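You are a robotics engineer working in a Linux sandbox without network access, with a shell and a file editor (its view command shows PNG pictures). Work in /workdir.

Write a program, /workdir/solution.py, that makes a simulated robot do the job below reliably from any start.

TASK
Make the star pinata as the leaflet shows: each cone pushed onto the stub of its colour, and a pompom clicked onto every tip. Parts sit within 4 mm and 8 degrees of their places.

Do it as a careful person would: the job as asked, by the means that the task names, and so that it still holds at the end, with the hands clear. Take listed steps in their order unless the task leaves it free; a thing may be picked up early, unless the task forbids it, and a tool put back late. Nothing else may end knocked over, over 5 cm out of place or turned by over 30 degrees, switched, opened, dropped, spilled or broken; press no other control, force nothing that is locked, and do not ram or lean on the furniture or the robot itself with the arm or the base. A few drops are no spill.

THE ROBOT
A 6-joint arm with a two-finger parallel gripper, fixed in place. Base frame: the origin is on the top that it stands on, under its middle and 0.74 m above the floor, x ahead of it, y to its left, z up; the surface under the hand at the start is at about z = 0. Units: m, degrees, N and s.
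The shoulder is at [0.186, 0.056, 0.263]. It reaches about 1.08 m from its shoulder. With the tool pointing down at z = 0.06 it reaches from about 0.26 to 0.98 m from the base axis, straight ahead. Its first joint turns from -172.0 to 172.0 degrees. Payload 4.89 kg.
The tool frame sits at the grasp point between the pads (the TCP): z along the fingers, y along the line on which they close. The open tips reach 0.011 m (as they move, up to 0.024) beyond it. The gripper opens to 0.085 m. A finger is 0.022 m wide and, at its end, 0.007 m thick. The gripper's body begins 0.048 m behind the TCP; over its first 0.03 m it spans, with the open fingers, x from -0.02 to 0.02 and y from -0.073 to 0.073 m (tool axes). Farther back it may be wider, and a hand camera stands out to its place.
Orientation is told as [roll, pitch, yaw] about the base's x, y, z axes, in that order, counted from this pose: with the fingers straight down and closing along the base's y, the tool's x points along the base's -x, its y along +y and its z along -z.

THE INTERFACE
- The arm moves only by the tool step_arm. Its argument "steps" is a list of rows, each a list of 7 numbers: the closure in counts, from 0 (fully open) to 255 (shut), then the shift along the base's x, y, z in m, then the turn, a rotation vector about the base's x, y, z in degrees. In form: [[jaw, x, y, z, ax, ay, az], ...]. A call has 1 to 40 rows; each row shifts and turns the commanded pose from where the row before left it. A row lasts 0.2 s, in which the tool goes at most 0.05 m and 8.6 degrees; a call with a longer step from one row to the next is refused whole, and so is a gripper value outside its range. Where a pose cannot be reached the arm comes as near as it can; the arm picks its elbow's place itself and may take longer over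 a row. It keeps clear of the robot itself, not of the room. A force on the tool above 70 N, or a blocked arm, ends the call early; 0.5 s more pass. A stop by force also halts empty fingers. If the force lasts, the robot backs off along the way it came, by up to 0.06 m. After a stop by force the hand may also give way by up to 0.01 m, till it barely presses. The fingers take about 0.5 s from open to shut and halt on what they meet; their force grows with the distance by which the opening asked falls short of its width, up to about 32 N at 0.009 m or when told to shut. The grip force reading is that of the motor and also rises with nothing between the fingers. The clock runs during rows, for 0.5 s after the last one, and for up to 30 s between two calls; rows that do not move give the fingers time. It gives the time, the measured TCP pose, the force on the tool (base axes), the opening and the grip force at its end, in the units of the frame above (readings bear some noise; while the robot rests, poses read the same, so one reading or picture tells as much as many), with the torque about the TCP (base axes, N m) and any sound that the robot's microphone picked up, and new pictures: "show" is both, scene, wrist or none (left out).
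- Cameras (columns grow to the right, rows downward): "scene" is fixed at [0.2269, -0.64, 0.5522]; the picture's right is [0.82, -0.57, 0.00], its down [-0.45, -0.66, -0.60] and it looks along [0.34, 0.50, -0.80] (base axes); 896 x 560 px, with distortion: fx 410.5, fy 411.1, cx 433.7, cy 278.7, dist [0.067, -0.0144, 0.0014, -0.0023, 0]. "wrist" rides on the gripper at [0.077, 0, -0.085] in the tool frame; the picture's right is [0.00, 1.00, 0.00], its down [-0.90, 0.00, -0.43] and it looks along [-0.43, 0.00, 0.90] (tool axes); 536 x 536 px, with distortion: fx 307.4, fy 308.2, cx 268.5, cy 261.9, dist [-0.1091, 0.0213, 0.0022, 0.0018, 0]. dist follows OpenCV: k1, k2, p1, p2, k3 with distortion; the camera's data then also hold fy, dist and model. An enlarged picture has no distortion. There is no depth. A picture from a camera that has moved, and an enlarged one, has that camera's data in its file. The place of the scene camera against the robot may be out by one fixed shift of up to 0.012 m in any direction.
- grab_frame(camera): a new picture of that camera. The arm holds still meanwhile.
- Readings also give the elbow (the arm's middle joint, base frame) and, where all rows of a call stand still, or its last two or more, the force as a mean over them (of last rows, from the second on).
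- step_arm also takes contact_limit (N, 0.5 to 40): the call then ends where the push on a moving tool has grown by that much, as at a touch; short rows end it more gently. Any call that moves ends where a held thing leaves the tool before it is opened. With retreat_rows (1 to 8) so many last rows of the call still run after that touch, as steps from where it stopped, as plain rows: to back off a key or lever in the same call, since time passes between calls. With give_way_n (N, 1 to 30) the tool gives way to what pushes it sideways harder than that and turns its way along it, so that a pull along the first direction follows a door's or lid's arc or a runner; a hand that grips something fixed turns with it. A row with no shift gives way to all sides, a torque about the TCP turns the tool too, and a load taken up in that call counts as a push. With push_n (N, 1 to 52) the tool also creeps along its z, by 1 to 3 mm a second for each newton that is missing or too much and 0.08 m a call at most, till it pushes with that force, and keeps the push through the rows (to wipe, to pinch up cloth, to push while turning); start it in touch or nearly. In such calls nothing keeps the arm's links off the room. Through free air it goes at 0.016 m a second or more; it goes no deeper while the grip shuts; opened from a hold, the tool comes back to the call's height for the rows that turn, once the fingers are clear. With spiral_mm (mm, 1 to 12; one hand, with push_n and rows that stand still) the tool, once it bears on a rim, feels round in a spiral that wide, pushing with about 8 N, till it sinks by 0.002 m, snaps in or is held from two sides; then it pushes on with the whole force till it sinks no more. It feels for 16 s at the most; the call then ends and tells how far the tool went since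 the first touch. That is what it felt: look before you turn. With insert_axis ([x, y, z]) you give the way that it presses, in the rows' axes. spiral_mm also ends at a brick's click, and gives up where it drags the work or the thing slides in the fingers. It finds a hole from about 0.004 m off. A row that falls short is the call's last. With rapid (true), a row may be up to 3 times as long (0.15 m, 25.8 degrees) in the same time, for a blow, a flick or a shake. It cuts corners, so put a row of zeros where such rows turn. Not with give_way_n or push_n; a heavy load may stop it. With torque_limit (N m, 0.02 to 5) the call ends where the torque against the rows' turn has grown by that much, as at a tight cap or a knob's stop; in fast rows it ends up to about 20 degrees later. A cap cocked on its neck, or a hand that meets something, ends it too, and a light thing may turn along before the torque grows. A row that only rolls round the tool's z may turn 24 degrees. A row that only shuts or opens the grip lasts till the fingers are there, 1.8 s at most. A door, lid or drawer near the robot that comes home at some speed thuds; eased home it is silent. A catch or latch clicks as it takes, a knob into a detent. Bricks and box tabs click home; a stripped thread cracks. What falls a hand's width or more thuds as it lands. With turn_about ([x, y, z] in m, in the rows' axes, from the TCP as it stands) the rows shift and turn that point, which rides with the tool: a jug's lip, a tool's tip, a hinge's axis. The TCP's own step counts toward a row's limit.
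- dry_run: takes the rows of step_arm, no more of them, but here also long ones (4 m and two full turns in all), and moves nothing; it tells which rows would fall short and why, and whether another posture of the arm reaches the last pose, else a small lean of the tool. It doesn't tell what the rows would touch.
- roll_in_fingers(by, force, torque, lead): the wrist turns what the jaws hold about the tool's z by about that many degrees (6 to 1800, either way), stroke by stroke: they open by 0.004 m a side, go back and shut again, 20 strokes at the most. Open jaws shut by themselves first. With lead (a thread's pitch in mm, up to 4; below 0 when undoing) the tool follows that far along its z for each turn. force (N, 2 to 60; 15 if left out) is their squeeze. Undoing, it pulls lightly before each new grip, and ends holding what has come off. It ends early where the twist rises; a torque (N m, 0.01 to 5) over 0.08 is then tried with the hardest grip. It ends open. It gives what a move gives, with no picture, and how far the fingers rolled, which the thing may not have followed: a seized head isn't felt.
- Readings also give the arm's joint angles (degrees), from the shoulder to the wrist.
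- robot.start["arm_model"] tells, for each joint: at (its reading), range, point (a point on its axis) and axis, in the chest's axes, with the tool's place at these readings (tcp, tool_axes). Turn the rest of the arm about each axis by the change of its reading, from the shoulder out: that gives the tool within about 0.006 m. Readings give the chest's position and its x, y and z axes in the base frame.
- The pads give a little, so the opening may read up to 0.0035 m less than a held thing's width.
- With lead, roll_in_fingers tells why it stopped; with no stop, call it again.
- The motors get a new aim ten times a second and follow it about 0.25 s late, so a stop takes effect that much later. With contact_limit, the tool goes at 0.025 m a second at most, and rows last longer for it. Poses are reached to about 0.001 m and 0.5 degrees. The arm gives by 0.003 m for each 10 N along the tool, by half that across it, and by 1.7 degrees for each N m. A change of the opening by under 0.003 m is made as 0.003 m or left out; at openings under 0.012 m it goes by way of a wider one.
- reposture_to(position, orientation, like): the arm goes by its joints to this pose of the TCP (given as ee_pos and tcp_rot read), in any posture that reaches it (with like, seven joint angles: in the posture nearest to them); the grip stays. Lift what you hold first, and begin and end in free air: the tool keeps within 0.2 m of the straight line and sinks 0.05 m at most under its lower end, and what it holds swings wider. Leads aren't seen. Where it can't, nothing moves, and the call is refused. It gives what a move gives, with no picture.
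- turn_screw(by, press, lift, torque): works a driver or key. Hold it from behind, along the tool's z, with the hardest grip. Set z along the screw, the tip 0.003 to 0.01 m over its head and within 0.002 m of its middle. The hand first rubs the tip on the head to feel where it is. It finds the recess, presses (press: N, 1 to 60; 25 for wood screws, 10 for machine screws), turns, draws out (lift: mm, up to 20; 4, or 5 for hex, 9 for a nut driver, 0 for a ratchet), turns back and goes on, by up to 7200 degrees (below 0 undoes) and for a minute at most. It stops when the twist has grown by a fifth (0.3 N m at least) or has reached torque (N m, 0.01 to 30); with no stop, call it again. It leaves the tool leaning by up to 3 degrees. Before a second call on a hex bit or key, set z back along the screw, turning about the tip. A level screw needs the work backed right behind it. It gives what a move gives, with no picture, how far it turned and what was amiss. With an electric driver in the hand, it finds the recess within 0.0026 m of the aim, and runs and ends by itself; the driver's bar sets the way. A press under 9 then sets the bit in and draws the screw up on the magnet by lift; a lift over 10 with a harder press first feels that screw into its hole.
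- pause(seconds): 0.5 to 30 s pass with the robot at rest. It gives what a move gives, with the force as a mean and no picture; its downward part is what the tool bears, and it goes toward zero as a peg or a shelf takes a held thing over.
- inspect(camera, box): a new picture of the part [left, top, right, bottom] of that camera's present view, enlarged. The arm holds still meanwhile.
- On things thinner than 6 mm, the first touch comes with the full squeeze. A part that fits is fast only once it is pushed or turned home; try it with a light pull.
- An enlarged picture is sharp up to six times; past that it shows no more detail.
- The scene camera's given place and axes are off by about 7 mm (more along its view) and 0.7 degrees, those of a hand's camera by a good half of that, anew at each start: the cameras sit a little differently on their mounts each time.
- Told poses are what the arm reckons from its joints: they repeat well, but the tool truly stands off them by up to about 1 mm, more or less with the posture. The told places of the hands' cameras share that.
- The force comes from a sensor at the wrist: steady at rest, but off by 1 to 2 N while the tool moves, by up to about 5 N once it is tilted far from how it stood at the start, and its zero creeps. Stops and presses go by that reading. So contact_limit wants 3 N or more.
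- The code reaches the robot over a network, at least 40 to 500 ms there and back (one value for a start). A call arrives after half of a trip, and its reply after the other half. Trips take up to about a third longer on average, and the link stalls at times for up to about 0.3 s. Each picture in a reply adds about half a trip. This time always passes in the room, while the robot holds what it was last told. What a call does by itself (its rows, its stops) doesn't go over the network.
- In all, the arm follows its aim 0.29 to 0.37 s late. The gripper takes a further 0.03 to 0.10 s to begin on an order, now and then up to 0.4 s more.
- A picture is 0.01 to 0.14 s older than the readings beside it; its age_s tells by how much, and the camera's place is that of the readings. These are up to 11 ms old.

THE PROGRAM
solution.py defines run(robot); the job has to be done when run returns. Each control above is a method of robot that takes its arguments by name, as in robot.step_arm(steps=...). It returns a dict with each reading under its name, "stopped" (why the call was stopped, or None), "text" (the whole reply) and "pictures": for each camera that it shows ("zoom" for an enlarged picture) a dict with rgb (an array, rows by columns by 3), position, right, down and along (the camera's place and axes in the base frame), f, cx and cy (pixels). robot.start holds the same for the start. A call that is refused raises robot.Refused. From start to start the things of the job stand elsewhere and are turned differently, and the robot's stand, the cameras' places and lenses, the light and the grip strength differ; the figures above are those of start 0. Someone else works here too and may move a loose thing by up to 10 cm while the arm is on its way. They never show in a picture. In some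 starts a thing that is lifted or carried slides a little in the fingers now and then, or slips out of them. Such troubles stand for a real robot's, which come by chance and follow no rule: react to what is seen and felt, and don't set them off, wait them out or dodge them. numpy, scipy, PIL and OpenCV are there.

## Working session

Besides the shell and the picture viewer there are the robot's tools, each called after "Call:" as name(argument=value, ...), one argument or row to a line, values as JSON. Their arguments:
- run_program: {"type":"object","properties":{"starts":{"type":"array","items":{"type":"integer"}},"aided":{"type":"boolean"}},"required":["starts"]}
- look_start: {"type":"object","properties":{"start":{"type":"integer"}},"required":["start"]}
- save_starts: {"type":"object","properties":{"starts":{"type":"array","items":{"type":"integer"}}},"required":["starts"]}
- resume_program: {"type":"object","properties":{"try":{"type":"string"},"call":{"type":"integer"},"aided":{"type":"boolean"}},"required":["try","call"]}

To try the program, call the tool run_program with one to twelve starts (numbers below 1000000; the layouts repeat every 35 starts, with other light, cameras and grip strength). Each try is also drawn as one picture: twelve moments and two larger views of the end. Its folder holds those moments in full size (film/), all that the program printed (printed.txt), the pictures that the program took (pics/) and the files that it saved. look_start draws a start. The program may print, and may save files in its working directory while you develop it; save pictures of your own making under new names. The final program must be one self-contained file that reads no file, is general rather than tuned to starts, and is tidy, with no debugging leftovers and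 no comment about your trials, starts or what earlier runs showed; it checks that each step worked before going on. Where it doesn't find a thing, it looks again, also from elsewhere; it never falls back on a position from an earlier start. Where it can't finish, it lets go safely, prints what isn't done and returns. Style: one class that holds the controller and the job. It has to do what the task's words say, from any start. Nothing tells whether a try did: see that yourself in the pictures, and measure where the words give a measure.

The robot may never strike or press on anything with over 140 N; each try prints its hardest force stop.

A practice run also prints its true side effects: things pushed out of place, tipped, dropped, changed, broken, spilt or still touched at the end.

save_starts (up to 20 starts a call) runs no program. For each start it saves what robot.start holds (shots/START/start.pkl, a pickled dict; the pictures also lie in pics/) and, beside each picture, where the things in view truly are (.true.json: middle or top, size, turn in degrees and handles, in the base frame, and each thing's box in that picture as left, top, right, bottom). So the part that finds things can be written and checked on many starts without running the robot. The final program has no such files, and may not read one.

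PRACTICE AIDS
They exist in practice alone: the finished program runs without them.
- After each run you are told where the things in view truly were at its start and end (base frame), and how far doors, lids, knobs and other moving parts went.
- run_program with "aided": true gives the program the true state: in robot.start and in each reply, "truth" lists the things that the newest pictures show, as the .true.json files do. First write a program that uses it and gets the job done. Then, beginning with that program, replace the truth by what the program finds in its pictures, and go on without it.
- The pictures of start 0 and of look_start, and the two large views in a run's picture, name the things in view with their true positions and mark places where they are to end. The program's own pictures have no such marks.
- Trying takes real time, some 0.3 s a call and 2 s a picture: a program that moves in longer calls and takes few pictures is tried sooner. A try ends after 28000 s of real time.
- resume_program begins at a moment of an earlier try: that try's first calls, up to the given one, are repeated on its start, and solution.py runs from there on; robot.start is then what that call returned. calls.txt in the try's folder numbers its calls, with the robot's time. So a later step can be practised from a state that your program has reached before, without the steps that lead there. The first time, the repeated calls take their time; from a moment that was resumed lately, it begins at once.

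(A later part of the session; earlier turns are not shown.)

```bash
cd /workdir && ls && wc -l src/*.py && cat build.sh && cat src/a_head.py
```

```text
__pycache__
build.sh
pics
runs
shots
solution.py
src
src_ctx5
src_ctx7a
start0
tmp
   263 src/a_head.py
   551 src/b_vision.py
   258 src/c_motion.py
   202 src/d_plan.py
   214 src/e_look.py
   428 src/f_job.py
    48 src/x_exp.py
     4 src/y_exp.py
   122 src/z_debug.py
  2090 total
#!/bin/bash
# ./build.sh [extra files...]
cd /workdir; cat src/a_head.py src/b_vision.py src/c_motion.py src/d_plan.py src/e_look.py src/f_job.py "$@" > solution.py; python -m py_compile solution.py && wc -l solution.py
"""Builds the star pinata in the order of its leaflet."""
from collections import Counter
from contextlib import suppress
from types import SimpleNamespace as Record

import cv2
import numpy as np
from scipy.spatial import cKDTree
from scipy.spatial.transform import Rotation

UP = np.array([0.0, 0.0, 1.0])
SLANT = np.array([0.48, 0.6, 0.64])  # a direction along which no part ever points

# The robot (m, degrees).
TOOL_DOWN = np.diag([-1.0, 1.0, -1.0])
SHOULDER = np.array([0.06, 0.0, 0.263])
UPPER_ARM, FOREARM, WRIST_SIDE, WRIST_LINK, HAND_LENGTH = 0.425, 0.392, 0.134, 0.1, 0.242
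JOINT_MIN = np.array([-166.0, -60.0, 10.0, -62.0, 22.0, -171.0])
JOINT_MAX = np.array([166.0, 108.0, 160.0, 269.0, 158.0, 171.0])
FULL_OPENING = 0.0853
CAMERA_PLACE = np.array([0.077, 0.0, -0.085])
CAMERA_TILT = 25.5
PLATE_MIDDLE, PLATE_HALF = np.array([0.005, -0.045, 0.088]), np.array([0.155, 0.175, 0.013])
SHOULDER_SWEEP = 0.226  # how far the shoulder's housing reaches from the first joint's axis
POLE, POLE_HEAD = np.array([-0.09, -0.17]), 0.96  # the mast on the robot's stand, and the height of what it carries
CUT_SHORT = ("out of reach", "now the measured one")  # words of a reply whose rows did not all run

# The kit (m, degrees). Distances on the ball count from its centre.
BALL_HEIGHT, BALL_RADIUS, STUB_RISE = 0.098, 0.056, 12.0
STUB_RADIUS, STUB_CHAMFER, SIDE_STUB_END, TOP_STUB_END = 0.016, 0.0025, 0.076, 0.085
COLLAR_RADIUS, COLLAR_TOP = 0.022, 0.056
STUB_BEARING = {"red": 0, "yellow": 60, "blue": 120, "orange": 180, "green": 240, "purple": 300}
STUBS = (*STUB_BEARING, "pink")
PART_COLOUR = {"rosette": "yellow", "pompom": "white"}  # a cone has the colour of its stub
CONE_SAG = 4.3
CONE_LENGTH, PIN_FOOT, POMPOM_LENGTH, ROSETTE_HEIGHT = 0.099, 0.088, 0.026, 0.009
LEAFLET_WIDTH, LEAFLET_HEIGHT, LEAFLET_LEAN, LEAFLET_DEPTH = 0.42, 0.297, 60.0, 0.19
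LEAFLET_PLAY, LEAFLET_SWING = 0.024, 21.0  # how far it may be slid along and back, and turned, out of the arm's way
RESTING = {"cone": (CONE_LENGTH, 0.0205, 12.7), "pompom": (POMPOM_LENGTH, 0.012, 0.0),
           "rosette": (ROSETTE_HEIGHT, 0.027, 0.0)}  # length, radius, dip of the axis when lying
FLAP_RINGS = np.array([(0.0248, 0.0041), (0.0229, 0.0084), (0.017, 0.0114), (0.028, 0.0047), (0.028, 0.0093),
                       (0.023, 0.013), (0.019, 0.0143)])  # height and radius of the edges of a pompom's flaps
BLOB_AREA = {"cone": 0.0018, "pompom": 0.0005, "rosette": 0.0015}

# The leaflet's steps. Within a step the order is free.
STEPS = [[("cone", "purple"), ("cone", "green"), ("cone", "red")],
         [("cone", "orange"), ("cone", "blue"), ("cone", "yellow")],
         [("rosette", "pink")], [("cone", "pink")], [("pompom", "pink")],
         [("pompom", "green"), ("pompom", "purple"), ("pompom", "red")],
         [("pompom", "yellow"), ("pompom", "blue"), ("pompom", "orange")]]
WHOLE, ARMS = {entry for step in STEPS for entry in step}, {("cone", stub) for stub in STUB_BEARING}

# For each kind: the opening on the way in, the opening asked (the cones crack in a hard grip), the part's width,
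# how far the finger tips pass its axis, and the angles between fingers and axis, the best first. At a negative
# angle the camera is on the other side.
GRIPS = {"cone": Record(open=0.058, shut=0.038, width=0.041, bite=0.0105,
                        leans=(52, 59, 43, 34, 49, 72, 86, 102, 118, 134, -86, -102)),
         "pompom": Record(open=0.04, shut=0.019, width=0.0235, bite=0.006, leans=(42, 52, 60, 31, 18, 75, 90)),
         "rosette": Record(open=0.072, shut=0.044, width=0.0536, bite=0.004, leans=(0, 12, 24)),
         "ball": Record(open=0.05, shut=0.0, width=0.032, bite=0.016, leans=(0, 15, 30))}
STEEPEST_LEAN = 65  # a grip beyond this only serves to move a part that lies on its side
SHALLOW_BITES = {("cone", 49): 0.004}  # a grip with the very tips, for the edge of the arm's reach

# The ball slides before a side pompom clicks, so these are tapped home against its inertia with the back of the
# shut fingers. The arm lags: told to go out by the stroke and straight back, it turns round after the swing.
TAP_STROKE, TAP_SWING = 0.1, 0.072
TAP_DRIFT = 0.02  # how far the taps may carry the ball off
FINGER_BACKS = [Record(base=np.array([0, -s * 0.007, 0.014]), axis=np.array([0.0, s, 0.0])) for s in (1, -1)]
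FINGER_TIPS = Record(base=np.array([0, 0, 0.024]), axis=-UP)
MOUNT_VIEWS = [(0.25, 0, 0, 80, 0), (0.5, 0, 0, 80, 0), (0.5, 0, 0, -80, 0), (0.25, 0, 0, -80, 0),
               (0.38, 0, 0, 0, 0.19), (0.38, 0, 0, 0, -0.19), (0.27, 120, 35, 0, 0), (0.27, -120, 35, 0, 0),
               (0.45, 180, 25, 0, 0)]  # distance, bearing, tilt and roll of the camera, and how far it aims to the side
ASTRIDE_OPENING = 0.04  # the fingers turn the star by a side cone without gripping it
TIGHT, ROOMY = 0.006, 0.014  # the clearance that the hand needs, and that beyond which more is no better
HELD_TRIES = 3  # after so many tries with one grip, the part is set down and taken anew
GONE_BELOW = {"cone": 0.3, "rosette": 0.15, "pompom": 0.2}  # share of a fitted part's outline that has its colour

# Ranges of hue, saturation and brightness once a picture is divided by the table's colour. The foil cones
# mirror the table, which in these terms pales them but keeps their hue.
TABLE_TINT = np.array([1.22, 1.0, 0.72])
COLOURS = {
    "purple": [((-122, -68), (0.24, 1), (0.1, 9))],
    "pink": [((-90, -62), (0.26, 0.54), (0.4, 9)), ((-62, -10), (0.26, 0.8), (0.35, 9))],
    "red": [((-30, 12), (0.3, 1), (0.1, 9))],
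    "orange": [((17, 35), (0.34, 1), (0.2, 9))],
    "yellow": [((37, 85), (0.32, 1), (0.2, 9)), ((42, 180), (0.12, 0.45), (1.15, 9))],
    "green": [((90, 163), (0.3, 1), (0.12, 1.3))],
    "blue": [((206, 234), (0.42, 1), (0.12, 9))],
    "white": [((192, 232), (0.16, 0.5), (0.15, 9))],
    "paper": [((192, 232), (0.14, 0.45), (0.45, 9))],
    "table": [((-125, 235), (0, 0.17), (0.35, 1.6))],
}
MIDDLE_HUE = {"purple": (-125, -74), "pink": (-70, -12), "red": (-8, 9)}


def unit(v):
    v = np.asarray(v, float)
    return v / np.maximum(np.linalg.norm(v, axis=-1, keepdims=True), 1e-12)


def turn(axis, degrees):
    """Rotation matrices about the base axis 'x', 'y' or 'z'."""
    a = np.radians(np.asarray(degrees, float))
    i = "xyz".index(axis)
    j, k = (i + 1) % 3, (i + 2) % 3
    m = np.zeros(a.shape + (3, 3))
    m[..., i, i] = 1.0
    m[..., j, j] = m[..., k, k] = np.cos(a)
    m[..., k, j] = np.sin(a)
    m[..., j, k] = -np.sin(a)
    return m


def direction(bearing, rise=0.0):
    b, r = np.broadcast_arrays(np.radians(bearing), np.radians(rise))
    return np.stack([np.cos(b) * np.cos(r), np.sin(b) * np.cos(r), np.sin(r)], -1)


def bearing_of(v):
    return float(np.degrees(np.arctan2(v[1], v[0])))


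def angle_between(a, b):
    return float(np.degrees(np.arccos(np.clip(unit(a) @ unit(b), -1.0, 1.0))))


def frame_along(z, x=None):
    """Axes (as columns) with the given z, and with x as near to the given one as can be."""
    z = unit(z)
    x = np.eye(3)[np.argmin(np.abs(z))] if x is None else np.asarray(x, float)
    x = unit(x - z * (x @ z))
    return np.column_stack([x, np.cross(z, x), z])


def level_frame(z):
    """Axes with the given z and a level x."""
    x = np.cross(UP, z)
    return frame_along(z, x if np.linalg.norm(x) > 0.1 else (0, 1, 0))


def across(v, axis):
    """The part of a vector that is square to an axis."""
    return v - (v @ axis) * axis


def turn_between(start, end):
    """The rotation vector, in degrees, that takes one set of axes to another."""
    return Rotation.from_matrix(end @ start.T).as_rotvec(degrees=True)


def arm_frames(q):
    """Side axis, elbow, wrist, wrist link, TCP and tool axes for joint angles (..., 6)."""
    q = np.asarray(q, float)
    side = direction(q[..., 0] + 90)
    elbow = SHOULDER + UPPER_ARM * direction(q[..., 0], 90 - q[..., 1])
    wrist = elbow + FOREARM * direction(q[..., 0], 90 - q[..., 1] - q[..., 2])
    pitch = q[..., 1] + q[..., 2] - q[..., 3]
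    link = direction(q[..., 0], -pitch)
    axes = (turn("z", q[..., 0]) @ turn("y", pitch) @ turn("x", 90 - q[..., 4])
            @ turn("z", -q[..., 5]) @ TOOL_DOWN)
    tcp = wrist + WRIST_SIDE * side + WRIST_LINK * link + HAND_LENGTH * axes[..., 2]
    return side, elbow, wrist, link, tcp, axes


def joint_angles(tcp, axes):
    """Elbow-up joint angles (..., 6) for tool poses; NaN where the arm cannot take them."""
    w = tcp - HAND_LENGTH * axes[..., 2] - SHOULDER
    with np.errstate(invalid="ignore"):
        out = np.sqrt(w[..., 0] ** 2 + w[..., 1] ** 2 - WRIST_SIDE ** 2)
        q1 = np.degrees(np.arctan2(w[..., 1], w[..., 0]) - np.arctan2(WRIST_SIDE, out))
        m = turn("z", -q1) @ axes @ TOOL_DOWN
        pitch = np.arctan2(m[..., 0, 2], m[..., 2, 2])
        q5 = 90 + np.degrees(np.arcsin(np.clip(m[..., 1, 2], -1, 1)))
        q6 = -np.degrees(np.arctan2(m[..., 1, 0], m[..., 1, 1]))
        f, z = out - WRIST_LINK * np.cos(pitch), w[..., 2] + WRIST_LINK * np.sin(pitch)
        q3 = np.arccos((f * f + z * z - UPPER_ARM ** 2 - FOREARM ** 2) / (2 * UPPER_ARM * FOREARM))
        q2 = np.arctan2(f, z) - np.arctan2(FOREARM * np.sin(q3), UPPER_ARM + FOREARM * np.cos(q3))
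        q = np.stack([q1, *np.degrees([q2, q3, q2 + q3 - pitch]), q5, q6], -1)
        fine = ((q >= JOINT_MIN) & (q <= JOINT_MAX)).all(-1)
    return np.where(fine[..., None], q, np.nan)


def finger_reach(opening):
    """How far the finger tips stand beyond the TCP."""
    return np.sqrt(0.057 ** 2 - (opening / 2 - 0.006) ** 2) - 0.033


def hand_spheres(opening):
    """Spheres (x, y, z, radius) in the tool frame that cover the hand."""
    half, tip, k = opening / 2, finger_reach(opening), opening / FULL_OPENING
    spheres = [(0, 0, -0.14, 0.044), (0, 0, -0.115, 0.043), (0, 0, -0.067, 0.022),
               (-0.05, 0, -0.122, 0.019), (-0.05, 0, -0.099, 0.019),
               (0.088, 0, -0.097, 0.025), (0.058, 0, -0.118, 0.014)]
    for s in (-1, 1):
        knee = np.array([0, s * (0.055 + 0.012 * k), -0.064 - 0.019 * k, 0.014])
        heel = np.array([0, s * (half + 0.024), tip - 0.044, 0.014])
        spheres += [(0, s * 0.024, -0.086, 0.025), knee, (2 * knee + heel) / 3, (knee + 2 * heel) / 3, heel]
        for x in (-1, 1):
            spheres += [(x * 0.01, s * (half + 0.008), tip - 0.046, 0.0105),
                        (x * 0.01, s * (half / 2 + 0.011), tip / 2 - 0.06, 0.011)]
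            spheres += [(x * 0.005, s * (half + 0.006), tip - back, 0.0072) for back in (0.006, 0.017, 0.029)]
    return np.array(spheres, float)


def part_spheres(kind, base, axis):
    """Spheres (x, y, z, radius) that cover a loose part."""
    if kind == "rosette":
        ring = base + ROSETTE_HEIGHT / 2 * axis + 0.022 * direction(np.arange(0, 360, 30)) @ frame_along(axis).T
        return np.column_stack([ring, np.full(len(ring), 0.007)])
    chain = {"cone": [(0.016, 0.0225), (0.034, 0.018), (0.05, 0.0145), (0.064, 0.0115), (0.076, 0.009),
                      (0.086, 0.0065), (0.095, 0.005)],
             "pompom": [(0.013, 0.0145)]}[kind]
    return np.array([[*(base + h * axis), r] for h, r in chain])


def holding(kind, lean):
    """How a part lies in the tool frame when the fingers lean by so much from its axis and stop short of its base."""
    grip, axis = GRIPS[kind], direction(0, lean - 90)
    bite = SHALLOW_BITES.get((kind, lean), grip.bite)
    height = 0.002 + bite * abs(axis[2]) + 0.011 * abs(axis[0])
    return Record(kind=kind, lean=lean, axis=axis, base=(finger_reach(grip.width) - bite) * UP - height * axis)


def grips_for(kind):
    return [holding(kind, lean) for lean in GRIPS[kind].leans]


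def poses_for(held, base, axis):
    """Tool poses all round an axis that bring something in the tool frame to a place."""
    axes = level_frame(axis) @ turn("z", np.arange(0, 360, 10)) @ level_frame(held.axis).T
    return base - axes @ held.base, axes


def in_sight(points, radius, spheres):
    """Which balls round points of the tool frame the wrist camera sees past the spheres."""
    lines, middles = points - CAMERA_PLACE, spheres[:, :3] - CAMERA_PLACE
    lengths = np.linalg.norm(lines, axis=1, keepdims=True)
    ahead = np.clip(unit(lines) @ middles.T, 0, lengths)
    gaps = np.linalg.norm(middles - ahead[..., None] * unit(lines)[:, None], axis=-1) - spheres[:, 3]
    free = (gaps > radius * ahead / lengths) | (ahead < 0.015)
    local = lines @ turn("y", -CAMERA_TILT)
    return free.all(1) & (np.abs(local[:, :2]).max(1) + radius < 0.8 * local[:, 2])


def joined(ways):
    return Record(**{key: np.concatenate([vars(some)[key] for some in ways]) for key in ("tcp", "axes", "gaps")})


def most_room(options):
    """The most clearance that any of some sets of ways offers, up to what is roomy."""
    room = -1.0
    for ways in options:
        room = max(room, ways.gaps.max())
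        if room >= ROOMY:
            return ROOMY
    return room


def box_distance(points, half):
    d = np.abs(points) - half
    return np.linalg.norm(np.maximum(d, 0), axis=-1) + np.minimum(d.max(-1), 0)
```

```bash
cd /workdir && cat src/d_plan.py
```

```text
    # ------------------------------------------------------------------ choosing poses

    def ways(self, held, base, axis, moves, obstacles):
        """Tool poses that bring something in the tool frame to a place, with their least clearance over some moves.

        A move is a shift along the axis, a shift back along the fingers, and the opening."""
        tcp, axes = poses_for(held, base, axis)
        gaps = np.ones(len(tcp))
        for out, back, opening in moves:
            open_ways = gaps > 0
            q = joint_angles(tcp + out * axis - back * axes[..., 2], axes)[open_ways]
            gaps[open_ways] = np.minimum(gaps[open_ways], self.clearance(q, opening, obstacles))
        return Record(tcp=tcp, axes=axes, gaps=gaps)

    def ways_to_pick(self, held, part, obstacles):
        grip = GRIPS[part.kind]
        moves = [(0, 0, grip.width)] + [(0, back, grip.open) for back in (0, 0.03, 0.06)]
        return self.ways(held, part.base, part.axis, moves, obstacles)

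    def ways_to_fit(self, held, stub, ball, obstacles):
        grip, seat = GRIPS[held.kind], seat_of(ball, held.kind, stub)
        moves = [(-seat.depth, back, grip.open) for back in (0, 0.04)] + [(out, 0, grip.width) for out in (0.005, 0.03)]
        ways = self.ways(held, seat.end, seat.axis, moves, obstacles)
        ways.gaps[:] = ways.gaps if abs(held.lean) < STEEPEST_LEAN else -1.0
        return ways

    def ways_to_click(self, stub, ball, obstacles):
        """Tool poses in which the shut fingers touch the top of a pompom, with room to press or tap it."""
        pompom = star_part(ball, "pompom", stub)
        top = pompom.base + POMPOM_LENGTH * pompom.axis
        if stub == "pink":
            return self.ways(FINGER_TIPS, top, pompom.axis, [(out, 0, 0.0) for out in (-0.005, 0.03)], obstacles)
        moves = [(out, 0, 0.0) for out in (TAP_SWING, 0.03, -0.03)]
        return joined([self.ways(back, top, pompom.axis, moves, obstacles) for back in FINGER_BACKS])

    def ways_to_shift(self, goal):
        """Tool poses in which the fingers can take the ball to a goal: on its top stub as long as that is bare,
        else astride a side cone."""
        ball, options = self.ball, []
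        if self.top_is_bare():
            opening = GRIPS["ball"].open
            holds = [(holding("ball", lean), "pink", ball.centre + COLLAR_TOP * UP, UP) for lean in GRIPS["ball"].leans]
        else:
            opening, cones = ASTRIDE_OPENING, [star_part(ball, "cone", stub) for stub in STUB_BEARING]
            holds = [(holding("cone", 80), cone.stub, cone.base + 0.047 * cone.axis, cone.axis) for cone in cones]
        for held, stub, base, axis in holds:
            ways = self.ways(held, base, axis, [(0, back, opening) for back in (0.03, 0.06)], self.obstacles(skip=stub))
            ways.gaps[np.abs(ways.axes[:, 2, 1]) > 0.3] = -1.0
            former = joint_angles(ways.tcp, ways.axes)
            for place, back in [(place, 0.0) for place in places_between(ball, goal)] + [(goal, 0.04)]:
                tcp, axes = carried(ways.tcp - back * ways.axes[..., 2], ways.axes, ball, place)
                q = joint_angles(tcp, axes)
                q[(ways.gaps <= 0) | ~(np.abs(q - former).max(1) < 45)] = np.nan
                obstacles, former = kit_spheres(place, self.fitted, self.loose, stub), q
                ways.gaps = np.minimum(ways.gaps, self.clearance(q, opening, obstacles))
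            options.append(ways)
        return joined(options)

    def best_way(self, ways, least=TIGHT):
        """The pose with room to spare, an upright hand and little travel; after setbacks, not always the same."""
        if ways.gaps.max() < least:
            raise Setback("there is no room for the hand")
        q = np.nan_to_num(joint_angles(ways.tcp, ways.axes))
        merit = (np.minimum(ways.gaps, 0.035) - 0.02 * ways.axes[:, 2, 2] - 1e-5 * np.abs(q - self.joints).sum(1)
                 + self.random.normal(0, 0.002 * min(self.setbacks, 3), len(q)))
        best = np.argmax(np.where(ways.gaps >= least, merit, -np.inf))
        return ways.tcp[best], ways.axes[best]

    def steps_left(self):
        """The leaflet's steps, each without what is done. A pompom that is yet to click comes before all else."""
        left = [[(kind, stub) for kind, stub in step
                 if (kind, stub) not in self.fitted or (kind == "pompom" and stub not in self.clicked)] for step in STEPS]
        return [[entry for entry in step if entry in self.fitted] or step for step in left if step]

    def top_is_bare(self):
        return ("rosette", "pink") not in self.fitted

    def parts_for(self, kind, stub):
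        return [part for part in self.loose if (part.kind, part.colour) == (kind, PART_COLOUR.get(kind, stub))]

    def room_to_pick(self, part, obstacles):
        return most_room(self.ways_to_pick(held, part, obstacles) for held in grips_for(part.kind))

    def pick_gaps(self, part, loose):
        """The clearance of each way to pick a part, with only some of the loose parts about."""
        obstacles = kit_spheres(self.ball, self.fitted, loose)
        return joined([self.ways_to_pick(held, part, obstacles) for held in grips_for(part.kind)]).gaps

    def swing_for(self, part):
        """How far the leaflet has to be turned back for the arm to pass it to a part, or None if that is no help."""
        leaflet, nothing, kit = self.leaflet, kit_spheres(None, set(), []), self.obstacles()[1:]
        best, most = None, self.room_to_pick(part, nothing) + 0.002
        for twist in np.arange(LEAFLET_SWING, self.swung + 3, -3.5)[::-1]:
            self.leaflet = swung_back(leaflet, self.swung, twist)
            if (leaflet_distance(self.leaflet, kit[:, :3]) - kit[:, 3]).min() < 0.005:
                break
            room = self.room_to_pick(part, nothing)
            if room > most:
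                best, most = twist, room
        self.leaflet = leaflet
        return best

    def room_to_fit(self, kind, stub, ball, obstacles):
        """The clearance that the hand has to put a part on the ball and, if it is a pompom, to click it."""
        room = most_room([self.ways_to_click(stub, ball, obstacles)]) if kind == "pompom" else ROOMY
        if room < 0 or (kind, stub) in self.fitted:
            return room
        return min(room, most_room(self.ways_to_fit(held, stub, ball, obstacles) for held in grips_for(kind)[:3]))

    def room_now(self, ball, hopeless=0.0):
        """The clearance that the hand would have in the easiest work of the present step, were the ball here."""
        best = hopeless
        for kind, stub in self.steps_left()[0]:
            parts = self.parts_for(kind, stub) if (kind, stub) not in self.fitted else []
            room = self.room_to_fit(kind, stub, ball, kit_spheres(ball, self.fitted, self.loose, stub))
            if parts and room > best:
                room = min(room, max(self.room_to_pick(part, kit_spheres(ball, self.fitted, self.loose, part))
                                     for part in parts))
            best = max(best, room)
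            if best >= ROOMY:
                break
        return best

    def room_ahead(self, ball, hopeless=0.0):
        """The least clearance that the hand would have in all the fitting that is left, were the ball here."""
        left, least = [entry for step in self.steps_left() for entry in step], ROOMY
        for kind, stub in sorted(left, key=lambda entry: (entry[0] != "pompom", -outwardness(ball, entry[1]))):
            drift = (kind == "pompom") * TAP_DRIFT * stub_end(ball, stub)[1] * (1, 1, 0)
            place = Record(centre=ball.centre + drift, bearing=ball.bearing)
            star = kit_spheres(place, WHOLE if kind == "pompom" else ARMS, [], stub)
            least = min(least, self.room_to_fit(kind, stub, place, star))
            if least <= hopeless:
                break
        return least

    def barring(self, goal, things):
        """Those of the loose parts, or the leaflet, that the ball would come too near on its way to a goal."""
        swept = np.array([kit_spheres(place, self.fitted, [])[1:] for place in places_between(self.ball, goal)])
        found = []
        for thing in things:
            if thing is self.leaflet:
                gaps = leaflet_distance(thing, swept[..., :3])
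            else:
                spheres = part_spheres(thing.kind, thing.base, thing.axis)
                gaps = (np.linalg.norm(swept[:, :, None, :3] - spheres[:, :3], axis=-1) - spheres[:, 3]).min(-1)
            gaps = (gaps - swept[..., 3]).min(1)
            if gaps.min() < min(0.012, gaps[0] - 0.002):
                found.append(thing)
        return found

    def other_spots(self):
        """Places on the table for the ball, first those that are near and have no loose part on the way."""
        spots = np.array([self.ball.centre * (1, 1, 0), *self.free_spots(self.ball.centre, 0.053)])
        costs = np.linalg.norm(spots - spots[0], axis=1)
        for part in self.loose:
            passing = np.linspace(spots[0], spots, 9)[1:, :, :2] - part.spot
            costs += 0.15 * (np.linalg.norm(passing, axis=-1).min(0) < 0.075 + RESTING[part.kind][1])
        return [Record(centre=spot + BALL_HEIGHT * UP, bearing=self.ball.bearing + twist)
                for spot in spots[np.argsort(costs)] for twist in (0, -10, 10, -20, 20, 30)]

    def other_bearings(self):
        """Places of the ball turned on its spot, the least turned first."""
        return [Record(centre=self.ball.centre, bearing=self.ball.bearing + way * twist)
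                for twist in range(20, 71, 10) for way in (1, -1)]

    def best_place(self, goals, room_at, least):
        """The first goal for the ball that is roomy, else the one with the most room beyond the least.

        Returns it with the ways to take the ball there, or None."""
        fixed = [self.leaflet] + [part for part in self.loose if self.room_to_pick(part, self.obstacles(part)) < TIGHT]
        best = None
        for goal in goals:
            room = room_at(goal, least)
            ways = room > least and not self.barring(goal, fixed) and self.ways_to_shift(goal)
            if ways and ways.gaps.max() >= TIGHT / 2:
                best, least = (goal, ways), room + 0.002
                if room >= ROOMY:
                    break
        return best

    def choose(self, step):
        """The stub of a step, the loose part and the grip that leave the most room to pick and to fit.

        Where no grip serves for both, it is one to pick with; the part then has to be taken anew elsewhere."""
        kind, options = step[0][0], []
        stubs = [stub for _, stub in step if self.room_to_fit(kind, stub, self.ball, self.obstacles(stub)) >= TIGHT]
        for rank, held in enumerate(grips_for(kind)):
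            picks = {}
            for stub in stubs:
                room = self.ways_to_fit(held, stub, self.ball, self.obstacles(stub)).gaps.max()
                for part in self.parts_for(kind, stub):
                    if id(part) not in picks:
                        picks[id(part)] = self.ways_to_pick(held, part, self.obstacles(part)).gaps.max()
                    if picks[id(part)] >= TIGHT:
                        merit = min(room if room >= TIGHT else picks[id(part)] - 9, picks[id(part)], 0.016)
                        options.append((merit - 0.002 * rank + 0.001 * part.score, stub, part, held))
            if options and max(option[0] for option in options) > ROOMY - 0.002 * rank:
                break
        if not options:
            raise Setback(f"no {kind} can be reached")
        return max(options, key=lambda option: option[0])[1:]
```

```bash
cd /workdir && cat src/f_job.py
```

```text
    # ------------------------------------------------------------------ handling

    def held_piece(self):
        tcp, axes = self.tcp, self.axes
        return piece(self.held.kind, self.held.colour, tcp + axes @ self.held.base,
                     frame_along(axes @ self.held.axis, SLANT))

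    def look_again(self, part):
        """A loose part as a fresh picture from above shows it."""
        if part.range > 0.5 or part.time < self.reading["time"] - 15:
            self.look_down_on(part.base, 0.36)
            self.take_stock(self.picture())
        for other in self.loose:
            if (other.kind, other.colour) == (part.kind, part.colour) and np.linalg.norm(other.spot - part.spot) < 0.03:
                return other
        self.lost = part.base
        raise Setback(f"the {part.kind} is not where it was")

    def pick(self, part, held, stub=None):
        """Takes a loose part off the table, for a stub or only to move it."""
        grip, (length, radius, _) = GRIPS[part.kind], RESTING[part.kind]
        tcp, axes = self.best_way(self.ways_to_pick(held, part, self.obstacles(part)))
        self.opening = grip.open
        self.travel(tcp - 0.06 * axes[:, 2], axes)
        view = self.picture(part.base + 0.4 * length * part.axis, max(0.6 * length, radius) + 0.015)
        seen, share = examine(view, part, self.surroundings())
        self.loose = [other for other in self.loose if other is not part]
        if share < 0.45 or np.linalg.norm(seen.spot - part.spot) > 0.012:
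            self.lost = part.base
            raise Setback(f"the {part.kind} is not where it was")
        if part.kind == "pompom" and seen.posture == "lying" and not stub:
            seen, self.opening = stood_up(seen), grip.open + 0.006
        self.loose.append(Record(**{**vars(part), **vars(seen)}))
        if angle_between(seen.axis, part.axis) > 12:
            self.loose[-1].range = 0.0
            raise Setback(f"the {part.kind} lies otherwise than it seemed to")
        twist = turn("z", seen.bearing - part.bearing)
        tcp, axes = seen.base + twist @ (tcp - part.base), twist @ axes
        self.glide(tcp - 0.06 * axes[:, 2], axes)
        try:
            self.settle(tcp, axes)
            self.set_fingers(grip.shut)
            for tighter in (0.001, 0.002):
                if self.reading["grip_force"] < 4.5:
                    self.set_fingers(grip.width + 0.004)
                    self.set_fingers(grip.shut - tighter)
            if not self.fingers_hold(part.kind):
                raise Setback(f"the fingers have missed the {part.kind}")
        except Setback:
            self.let_go(grip.open)
            raise
        self.loose.pop()
        self.held = Record(kind=part.kind, colour=part.colour, lean=held.lean, stub=stub, tries=0,
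                           axis=unit(self.axes.T @ seen.axis * (1, 0, 1)),
                           base=self.axes.T @ (seen.base - self.tcp) * (1, 0, 1))
        self.glide(self.aim[0] + 0.02 * UP)

    def let_go(self, opening):
        """Opens the fingers and draws them back."""
        self.held = None
        self.set_fingers(opening)
        self.glide(self.aim[0] - 0.04 * self.aim[1][:, 2], pace=0.008)

    def measure_held(self):
        """Sees how the part lies in the fingers."""
        held, (length, radius, _) = self.held, RESTING[self.held.kind]
        solid = self.held_piece()
        view = self.picture(solid.origin + 0.5 * length * solid.axes[:, 2], max(0.35 * length, radius) + 0.008)
        view.blind = view.hand
        if held.kind == "pompom":
            solid, clearness = centre_pompom(view, solid, 0.005)
            seen = clearness > 0.13
        else:
            solid, share = fit_piece([view], solid, solid.origin + min(0.014, length / 2) * solid.axes[:, 2], [],
                                     (0.003, 0.0005, 6.0 if held.kind == "cone" else 0.3), (0.005, 0.0025, 0.0012))
            seen = share > 0.4
        if not seen:
            held.tries = HELD_TRIES
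            raise Setback(f"the {held.kind} does not lie in the fingers as it should")
        held.base, held.axis = self.axes.T @ (solid.origin - self.tcp), self.axes.T @ solid.axes[:, 2]

    def free_spots(self, near, room):
        """Points of the table that have room round them, the nearest to a point first."""
        spots = near * (1, 1, 0) + np.pad(np.mgrid[-0.3:0.31:0.02, -0.3:0.31:0.02].reshape(2, -1).T, ((0, 0), (0, 1)))
        spots = spots[(self.inland(spots) > room - 0.008) & (leaflet_distance(self.leaflet, spots) > room)]
        return spots[np.argsort(np.linalg.norm(spots - near * (1, 1, 0), axis=1))]

    def set_down(self, suits=lambda part: True):
        """Stands the held part on a near spot that suits, clear of the star and easy to pick from."""
        held, obstacles, spots = self.held, self.obstacles(), self.free_spots(self.tcp, 0.04)[::2]
        star = kit_spheres(self.ball, WHOLE, self.loose)
        gaps = (np.linalg.norm(spots[:, None, :2] - star[:, :2], axis=-1) - star[:, 3]).min(1)
        strain = np.maximum(np.abs(np.linalg.norm((spots - SHOULDER)[:, :2], axis=1) - 0.57) - 0.2, 0)
        costs = np.linalg.norm(spots - self.tcp, axis=1) + 2 * strain - 3 * np.minimum(gaps, 0.09)
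        poses = [("upright", 0)] if abs(held.lean) < STEEPEST_LEAN else [("lying", b) for b in range(0, 360, 60)]
        for part in (resting(held.kind, held.colour, spot, *pose)
                     for spot in spots[gaps > 0.04][np.argsort(costs[gaps > 0.04])] for pose in poses):
            ways = self.ways_to_pick(held, part, obstacles)
            if (ways.gaps.max() > 0.008 and suits(part) and most_room(
                    self.ways_to_pick(grip, part, star) for grip in grips_for(held.kind)[:3]) >= ROOMY):
                break
        else:
            raise Setback(f"there is no spot to set the {held.kind} down")
        tcp, axes = self.best_way(ways)
        self.travel(tcp + 0.03 * UP, axes)
        self.glide(tcp - 0.001 * UP, axes, pace=0.002, contact_limit=4.0)
        self.let_go(GRIPS[held.kind].open)
        part.score, part.range, part.time = 0.0, 1.0, 0.0
        self.loose.append(part)

    def sight_poses(self, tcp, axes, seat):
        """Two places near the pose of fitting from which the camera sees a seat from either side."""
        out, side, bearing = (grid.reshape(-1, 1) for grid in np.meshgrid(
            (0.02, 0.04, 0.06, 0.09), (0.04, 0.06, 0.08, 0.1), np.arange(0, 360, 20)))
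        places = tcp + out * seat.axis + side * direction(bearing[:, 0]) @ level_frame(seat.axis).T
        spheres = np.vstack([hand_spheres(self.reading["gripper_width"]), self.load()])
        fine = np.all([in_sight((seat.end - depth * seat.axis - places) @ axes, seat.radius, spheres)
                       for depth in (0.0, 0.015)], 0)
        q = joint_angles(places, np.broadcast_to(axes, (len(places), 3, 3)))
        fine[fine] = self.clearance(q[fine], self.opening, self.obstacles(), self.load()) > 0.008
        places = places[fine]
        lines = places + axes @ CAMERA_PLACE - seat.end
        slant = np.degrees(np.arccos(unit(lines) @ seat.axis))
        single = np.minimum(slant, 28) - 100 * np.linalg.norm(lines, axis=1)
        apart = np.degrees(np.arccos(np.clip(unit(lines) @ unit(lines).T, -1, 1)))
        if not len(places) or apart.max() < 15:
            raise Setback("the camera cannot get a view")
        pair = np.argmax(np.where(apart >= 15, np.minimum(apart, 50) + single + single[:, None], -np.inf))
        return sorted(places[list(divmod(pair, len(places)))], key=lambda place: np.linalg.norm(place - self.tcp))

    def measure_seat(self, stub, tcp, axes):
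        """The end and the axis of the stub or pin that the held part goes onto, seen with the hand turned as it
        will be then, so that the camera's errors are the same for both."""
        seat, views = seat_of(self.ball, self.held.kind, stub), []
        for place in self.sight_poses(tcp, axes, seat):
            self.travel(place, axes)
            views.append(self.picture(seat.end - 0.01 * seat.axis, 0.036))
        others = [solid for solid in ball_pieces(self.ball, self.fitted) if solid.colour != stub]
        solid, share = fit_piece(views, seat.piece, seat.end, plain(others),
                                 (0.004, 0.003, 3.0 if self.held.kind == "pompom" else 0.7), (0.007, 0.004, 0.002, 0.001))
        seat.axis = solid.axes[:, 2]
        seat.end, expected = solid.origin + seat.length * seat.axis, seat.end
        if share < 0.5 or np.linalg.norm(seat.end - expected) > 0.012:
            raise Setback("the ball is not where it was")
        return seat

    def slide(self, seat, line, goal, zero, limit, patience):
        """Slides the held part to a depth on its seat, along a line through a point, and gives way where it rubs.

        Where the force passes the limit (N) it eases off, as often as its patience lasts, and from then on it
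        twists the part to and fro. Returns how deep the part is, and whether it was felt to stop there."""
        base, axes = self.tcp + self.axes @ self.held.base, self.aim[1]
        depth, push, twist, drag = (seat.end - base) @ seat.axis, 0.0, 0.0, []
        onward = -seat.axis * np.sign(goal - depth)
        while (seat.end - goal * seat.axis - base) @ onward > 0 and patience > 0 and "snap" not in self.sounds:
            stride = -0.0004 if push > limit else 0.001 if depth < 0.004 or push > 1 else 0.0018
            twist = -twist or 3.0 * (push > limit and self.held.kind != "pompom")
            turned = Rotation.from_rotvec(twist * seat.axis, degrees=True).as_matrix() @ axes
            shift = 0.6 * across(line - base, seat.axis) + stride * onward + (self.aim[1] - turned) @ self.held.base
            if not self.send([np.append(shift, turn_between(self.aim[1], turned))] + 3 * [np.zeros(6)]):
                break
            base, force = self.tcp + self.axes @ self.held.base, np.array(self.reading["wrist_force"]) - zero
            depth, push, rub = (seat.end - base) @ seat.axis, -force @ onward, across(force, seat.axis)
            line = line + unit(rub) * np.clip(0.0004 * (np.linalg.norm(rub) - 0.5), 0.0, 0.0007)
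            if push > limit:
                patience = 0 if goal > depth > seat.depth - 0.002 else patience - 1
            if self.held.kind == "pompom" and -0.0015 < depth < min(goal, 0.006):
                drag.append(push)  # on its pin a pompom runs free; beside it, it shoves the ball along
                patience = 0 if len(drag) >= 5 and np.mean(drag) > 1.1 else patience
        return depth, patience == 0 or "snap" in self.sounds

    def push_on(self, seat, axes, limit):
        """Pushes the held part home, or draws it off again. Returns whether it stays on its seat."""
        pompom, least, offsets = self.held.kind == "pompom", seat.depth - 0.004, [np.zeros(3)]
        if pompom:
            offsets += list(0.0013 * direction(np.arange(3) * 120 + 60 * self.held.tries) @ level_frame(seat.axis).T)
        for offset in offsets:
            self.settle(seat.end + offset + 0.003 * seat.axis - axes @ self.held.base, axes)
            zero = self.rest()
            depth, stopped = self.slide(seat, seat.end + offset, seat.depth + 0.005, zero, limit, 2 if pompom else 7)
            if stopped and depth > least:
                return True
            if self.slide(seat, self.tcp + self.axes @ self.held.base, -0.003, zero, limit, 7)[1]:
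                return True
            if not stopped or depth > seat.depth - 0.005:
                break
            least = max(least, depth + 0.006)
        return False

    def fit(self):
        """Puts the held part on the ball. One that leaves the fingers at its seat is on until a picture says no."""
        held, stub = self.held, self.held.stub
        held.tries += 1
        self.measure_held()
        tcp, axes = self.best_way(self.ways_to_fit(held, stub, self.ball, self.obstacles(stub)))
        seat = self.measure_seat(stub, tcp, axes)
        self.measure_held()
        if angle_between(axes @ held.axis, seat.axis) > 5:
            raise Setback(f"the {held.kind} has turned in the fingers")
        before = seat.end + 0.025 * seat.axis - axes @ held.base
        self.travel(before, axes)
        self.sounds, stays = "", False
        try:
            stays = self.push_on(seat, axes, 4.0 if stub == "pink" else 2.2)
        finally:
            if stays or not self.held:
                self.fitted.add((held.kind, stub))
                self.clicked |= {stub} if "snap" in self.sounds else set()
                self.let_go(GRIPS[held.kind].open)
        if not stays:
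            self.glide(before, axes)
            raise Setback(f"the {held.kind} does not go on")

    def press(self, stub, force):
        """Presses on a pompom with the shut fingers until it clicks or holds a force (N)."""
        axis = star_part(self.ball, "pompom", stub).axis
        tcp, axes = self.best_way(self.ways_to_click(stub, self.ball, self.obstacles(stub)), TIGHT / 2)
        self.opening, self.sounds = 0.0, ""
        self.travel(tcp + 0.03 * axis, axes)
        self.settle(tcp + 0.012 * axis, axes)
        zero = self.rest()
        for _ in range(32 if stub == "pink" else 14):
            self.glide(self.aim[0] - 0.001 * axis)
            if (self.rest() - zero) @ axis > force or "snap" in self.sounds:
                break
        self.glide(tcp + 0.03 * axis, axes)

    def tap(self, stub):
        """Gives a side pompom a short blow along its pin."""
        axis = star_part(self.ball, "pompom", stub).axis
        tcp, axes = self.best_way(self.ways_to_click(stub, self.ball, self.obstacles(stub)), TIGHT / 2)
        self.opening, self.sounds, start = 0.0, "", tcp + (TAP_SWING - self.overshoot) * axis
        self.travel(start, axes)
        self.settle(start, axes)
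        self.send([np.append(way * TAP_STROKE * axis, np.zeros(3)) for way in (-1, 1, 0)], rapid=True)

    def click(self, stub):
        """Clicks home a pompom that sits on its pin."""
        if stub == "pink":
            self.press(stub, 46.0)
        else:
            self.tap(stub)
        if "snap" not in self.sounds:
            self.overshoot = min(self.overshoot + 0.003, 0.022)
            raise Setback("the pompom has not clicked")
        self.clicked.add(stub)

    def shift_ball(self, goal, ways):
        """Takes the ball to a goal: just off the table by its top stub if that is bare, else by pushing a side cone."""
        ball, gripped = self.ball, self.top_is_bare()
        tcp, axes = self.best_way(ways, TIGHT / 2)
        self.opening = opening = GRIPS["ball"].open if gripped else ASTRIDE_OPENING
        self.travel(tcp - 0.06 * axes[:, 2], axes)
        seen, share = refit_ball([self.picture(tcp, 0.07)], ball, self.fitted, [], (0.006, 0.003))
        if share < 0.4 or np.linalg.norm(seen.centre - ball.centre) > 0.006:
            raise Setback("the ball is not where it was")
        poses = [carried(tcp + gripped * 0.005 * UP, axes, ball, place) for place in places_between(ball, goal)]
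        try:
            self.settle(tcp, axes)
            if gripped:
                self.set_fingers(GRIPS["ball"].shut)
            if not ((self.fingers_hold("ball") or not gripped) and self.glide(*poses[0], pace=0.002)
                    and self.send(self.rows_through(poses, 0.006, 6.0 if gripped else 2.0))):
                raise Setback("the ball did not come along")
            self.glide(*carried(tcp, axes, ball, goal), pace=0.0015)
            self.ball = goal
        finally:
            self.let_go(opening)

    def move_ball(self, goals, room_at, least):
        """Takes the ball to the best of some goals, or first a part out of its way. Returns whether it did either."""
        goal, ways = self.best_place(goals, room_at, least) or (None, None)
        barring = self.barring(goal, self.loose) if goal else []
        if barring:
            return self.relocate(barring[0], lambda moved: not self.barring(goal, [moved]))
        if goal:
            self.shift_ball(goal, ways)
        return bool(goal)

    def make_room(self):
        """Moves or turns the ball if the hand lacks room round it. Returns whether anything was moved.

        As long as the top stub is bare, the ball goes to a place that serves for all the rest, if there is one."""
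        room = self.room_ahead(self.ball) if self.top_is_bare() else ROOMY
        if room < 1.5 * TIGHT and self.move_ball(self.other_spots(), self.room_ahead, max(room + 0.003, TIGHT)):
            return True
        return self.room_now(self.ball) < TIGHT and self.move_ball(self.other_bearings(), self.room_now, TIGHT + 0.002)

    def relocate(self, part, suits=lambda part: True):
        """Takes a loose part to a better spot, if the hand can get at it. Returns whether it did."""
        if self.room_to_pick(part, self.obstacles(part)) < TIGHT:
            return False
        part = self.look_again(part)
        self.pick(part, max(grips_for(part.kind),
                            key=lambda held: most_room([self.ways_to_pick(held, part, self.obstacles(part))])))
        self.set_down(suits)
        return True

    def free(self, part):
        """Takes a part to a better spot, or else moves what bars the way to it. Returns whether anything was moved."""
        def room_beside(ball, _=None):
            return self.room_to_pick(part, kit_spheres(ball, self.fitted, []))

        if part.kind == "pompom":
            vars(part).update(vars(stood_up(part)))
        twist = room_beside(None) < 1.5 * TIGHT and self.swing_for(part)
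        if twist:
            self.swing_leaflet(self.leaflet, twist)
            return True
        if self.relocate(part):
            return True
        gaps = np.minimum(self.pick_gaps(part, []), ROOMY)
        if gaps.max() >= TIGHT:
            others = [other for other in self.loose if other is not part]
            bars = np.array([self.pick_gaps(part, [other]) < gaps for other in others]).reshape(-1, len(gaps))
            way = np.argmin(np.where(gaps >= TIGHT, bars.sum(0) - 100 * gaps, np.inf))
            return any(self.relocate(other, lambda moved: self.pick_gaps(part, [moved])[way] > gaps[way])
                       for other, barred in zip(others, bars) if barred[way])
        goals = self.other_spots() if self.top_is_bare() else self.other_bearings()
        return room_beside(None) > TIGHT and self.move_ball(goals, room_beside, TIGHT + 0.002)

    def clear_way(self, step):
        """Sees to it that each loose part can be picked when it is due. Returns whether anything was moved."""
        awkward = [part for part in self.loose if 1.5 * TIGHT > self.room_to_pick(
            part, kit_spheres(self.ball, WHOLE if part.kind == "pompom" else ARMS | self.fitted, []))]
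        due = [part for entry in step for part in self.parts_for(*entry)]
        if all(self.room_to_pick(part, self.obstacles(part)) < TIGHT for part in due):
            awkward += due
        return any(self.free(part) for part in awkward)

    # ------------------------------------------------------------------ the job

    def check_star(self, view):
        """Strikes off the parts that a picture of the ball shows not to be on it."""
        pieces = {entry: part_piece(star_part(self.ball, *entry)) for entry in self.fitted}
        covered = {("rosette", "pink"), ("cone", "pink")} if ("cone", "pink") in self.fitted else set()
        for (kind, stub), solid in pieces.items():
            nearer = [other for other in pieces.values() if distance_to(view, other) < distance_to(view, solid)]
            hidden = sum((silhouette(view, other) for other in nearer), view.blind.astype(np.uint8)) > 0
            body = (silhouette(view, solid) > 0)
            shown = body & ~hidden
            if ((kind, stub) not in covered and shown.sum() > 0.3 * body.sum() > 0
                    and view.masks[solid.colour][shown].mean() < GONE_BELOW[kind]):
                self.fitted.discard((kind, stub))
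                self.clicked -= {stub} if kind == "pompom" else set()

    def stands_proud(self, view, stub):
        """Whether a picture from above shows that a side cone with its pompom has crept out on its stub."""
        pompom, cone = (part_piece(star_part(self.ball, kind, stub)) for kind in ("pompom", "cone"))
        seen, share = fit_piece([view], pompom, pompom.origin, plain([cone]), (0.003, 0.006, 0.1),
                                (0.008, 0.004, 0.002, 0.0015))
        shift, ray = seen.origin - pompom.origin, pompom.origin - view.eye
        return share > 0.5 and (shift - ray * shift[2] / ray[2]) @ pompom.axes[:, 2] > 0.0035

    def fetch(self, step):
        """Picks up a part of a step and fits it, or sets it down where it can be gripped the way its stub needs."""
        self.look_again(self.choose(step)[1])
        stub, part, held = self.choose(step)
        self.pick(part, held, stub)
        if self.ways_to_fit(self.held, stub, self.ball, self.obstacles(stub)).gaps.max() >= TIGHT:
            self.fit()
            return
        grips = [grip for grip in grips_for(part.kind)[:5]
                 if self.ways_to_fit(grip, stub, self.ball, self.obstacles(stub)).gaps.max() > TIGHT]
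        self.set_down(lambda moved: not grips or most_room(self.ways_to_pick(grip, moved, self.obstacles())
                                                           for grip in grips) > 0.008)

    def advance(self):
        """Does the next thing that is to be done. Returns whether there was any."""
        if not self.leaflet:
            self.find_room()
        if not self.calibrated:
            self.calibrate()
        if self.held and self.held.tries >= HELD_TRIES:
            self.set_down()
        view = self.look_at_ball()
        self.check_star(view)
        if not self.steps_left():
            proud = [stub for stub in STUB_BEARING if self.stands_proud(view, stub) and stub not in self.pressed]
            if proud:
                self.pressed.add(proud[0])
                self.press(proud[0], 2.2)
            return bool(proud)
        step = self.steps_left()[0]
        if self.held:
            self.fit() if (self.held.kind, self.held.stub) in step else self.set_down()
        elif step[0] in self.fitted:
            self.make_room() or self.click(step[0][1])
        else:
            if self.missing() or self.setbacks > 2:
                self.survey(lambda views: not self.missing(), 0.42, self.lost)
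            self.clear_way(step) or self.make_room() or self.fetch(step)
        return True

    def put_away(self):
        """Leaves what the fingers hold on the table."""
        try:
            self.set_down()
        except Setback:
            self.glide(self.tcp + max(0.0, 0.35 - self.tcp[2]) * UP)
            spots = self.free_spots(np.append(np.mean(self.ground, 0), 0.0), 0.06)
            spot = spots[np.argmax(np.linalg.norm(spots - self.ball.centre, axis=1) > 0.25)]
            self.glide(spot + self.tcp[2] * UP)
            self.glide(spot, pace=0.004, contact_limit=4.0)
            self.let_go(FULL_OPENING)

    def make(self):
        """Works through the leaflet, trying again after setbacks as long as there is progress."""
        most, rounds, reason = 0, 0, "it took too many tries"
        while self.setbacks < 12 and rounds < 25:
            try:
                if not self.advance():
                    return
            except Setback as setback:
                self.setbacks, reason = self.setbacks + 1, setback
            rounds += 1
            if len(self.fitted) + len(self.clicked) > most:
                most, rounds, self.setbacks = len(self.fitted) + len(self.clicked), 0, 0
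        with suppress(Setback):
            if self.held:
                self.put_away()
        print(f"Not finished, as {reason}. Not done:",
              ", ".join(f"{kind} on {stub}" for step in STEPS for kind, stub in step
                        if (kind, stub) not in self.fitted or (kind == "pompom" and stub not in self.clicked)))


def run(robot):
    Pinata(robot).make()
```

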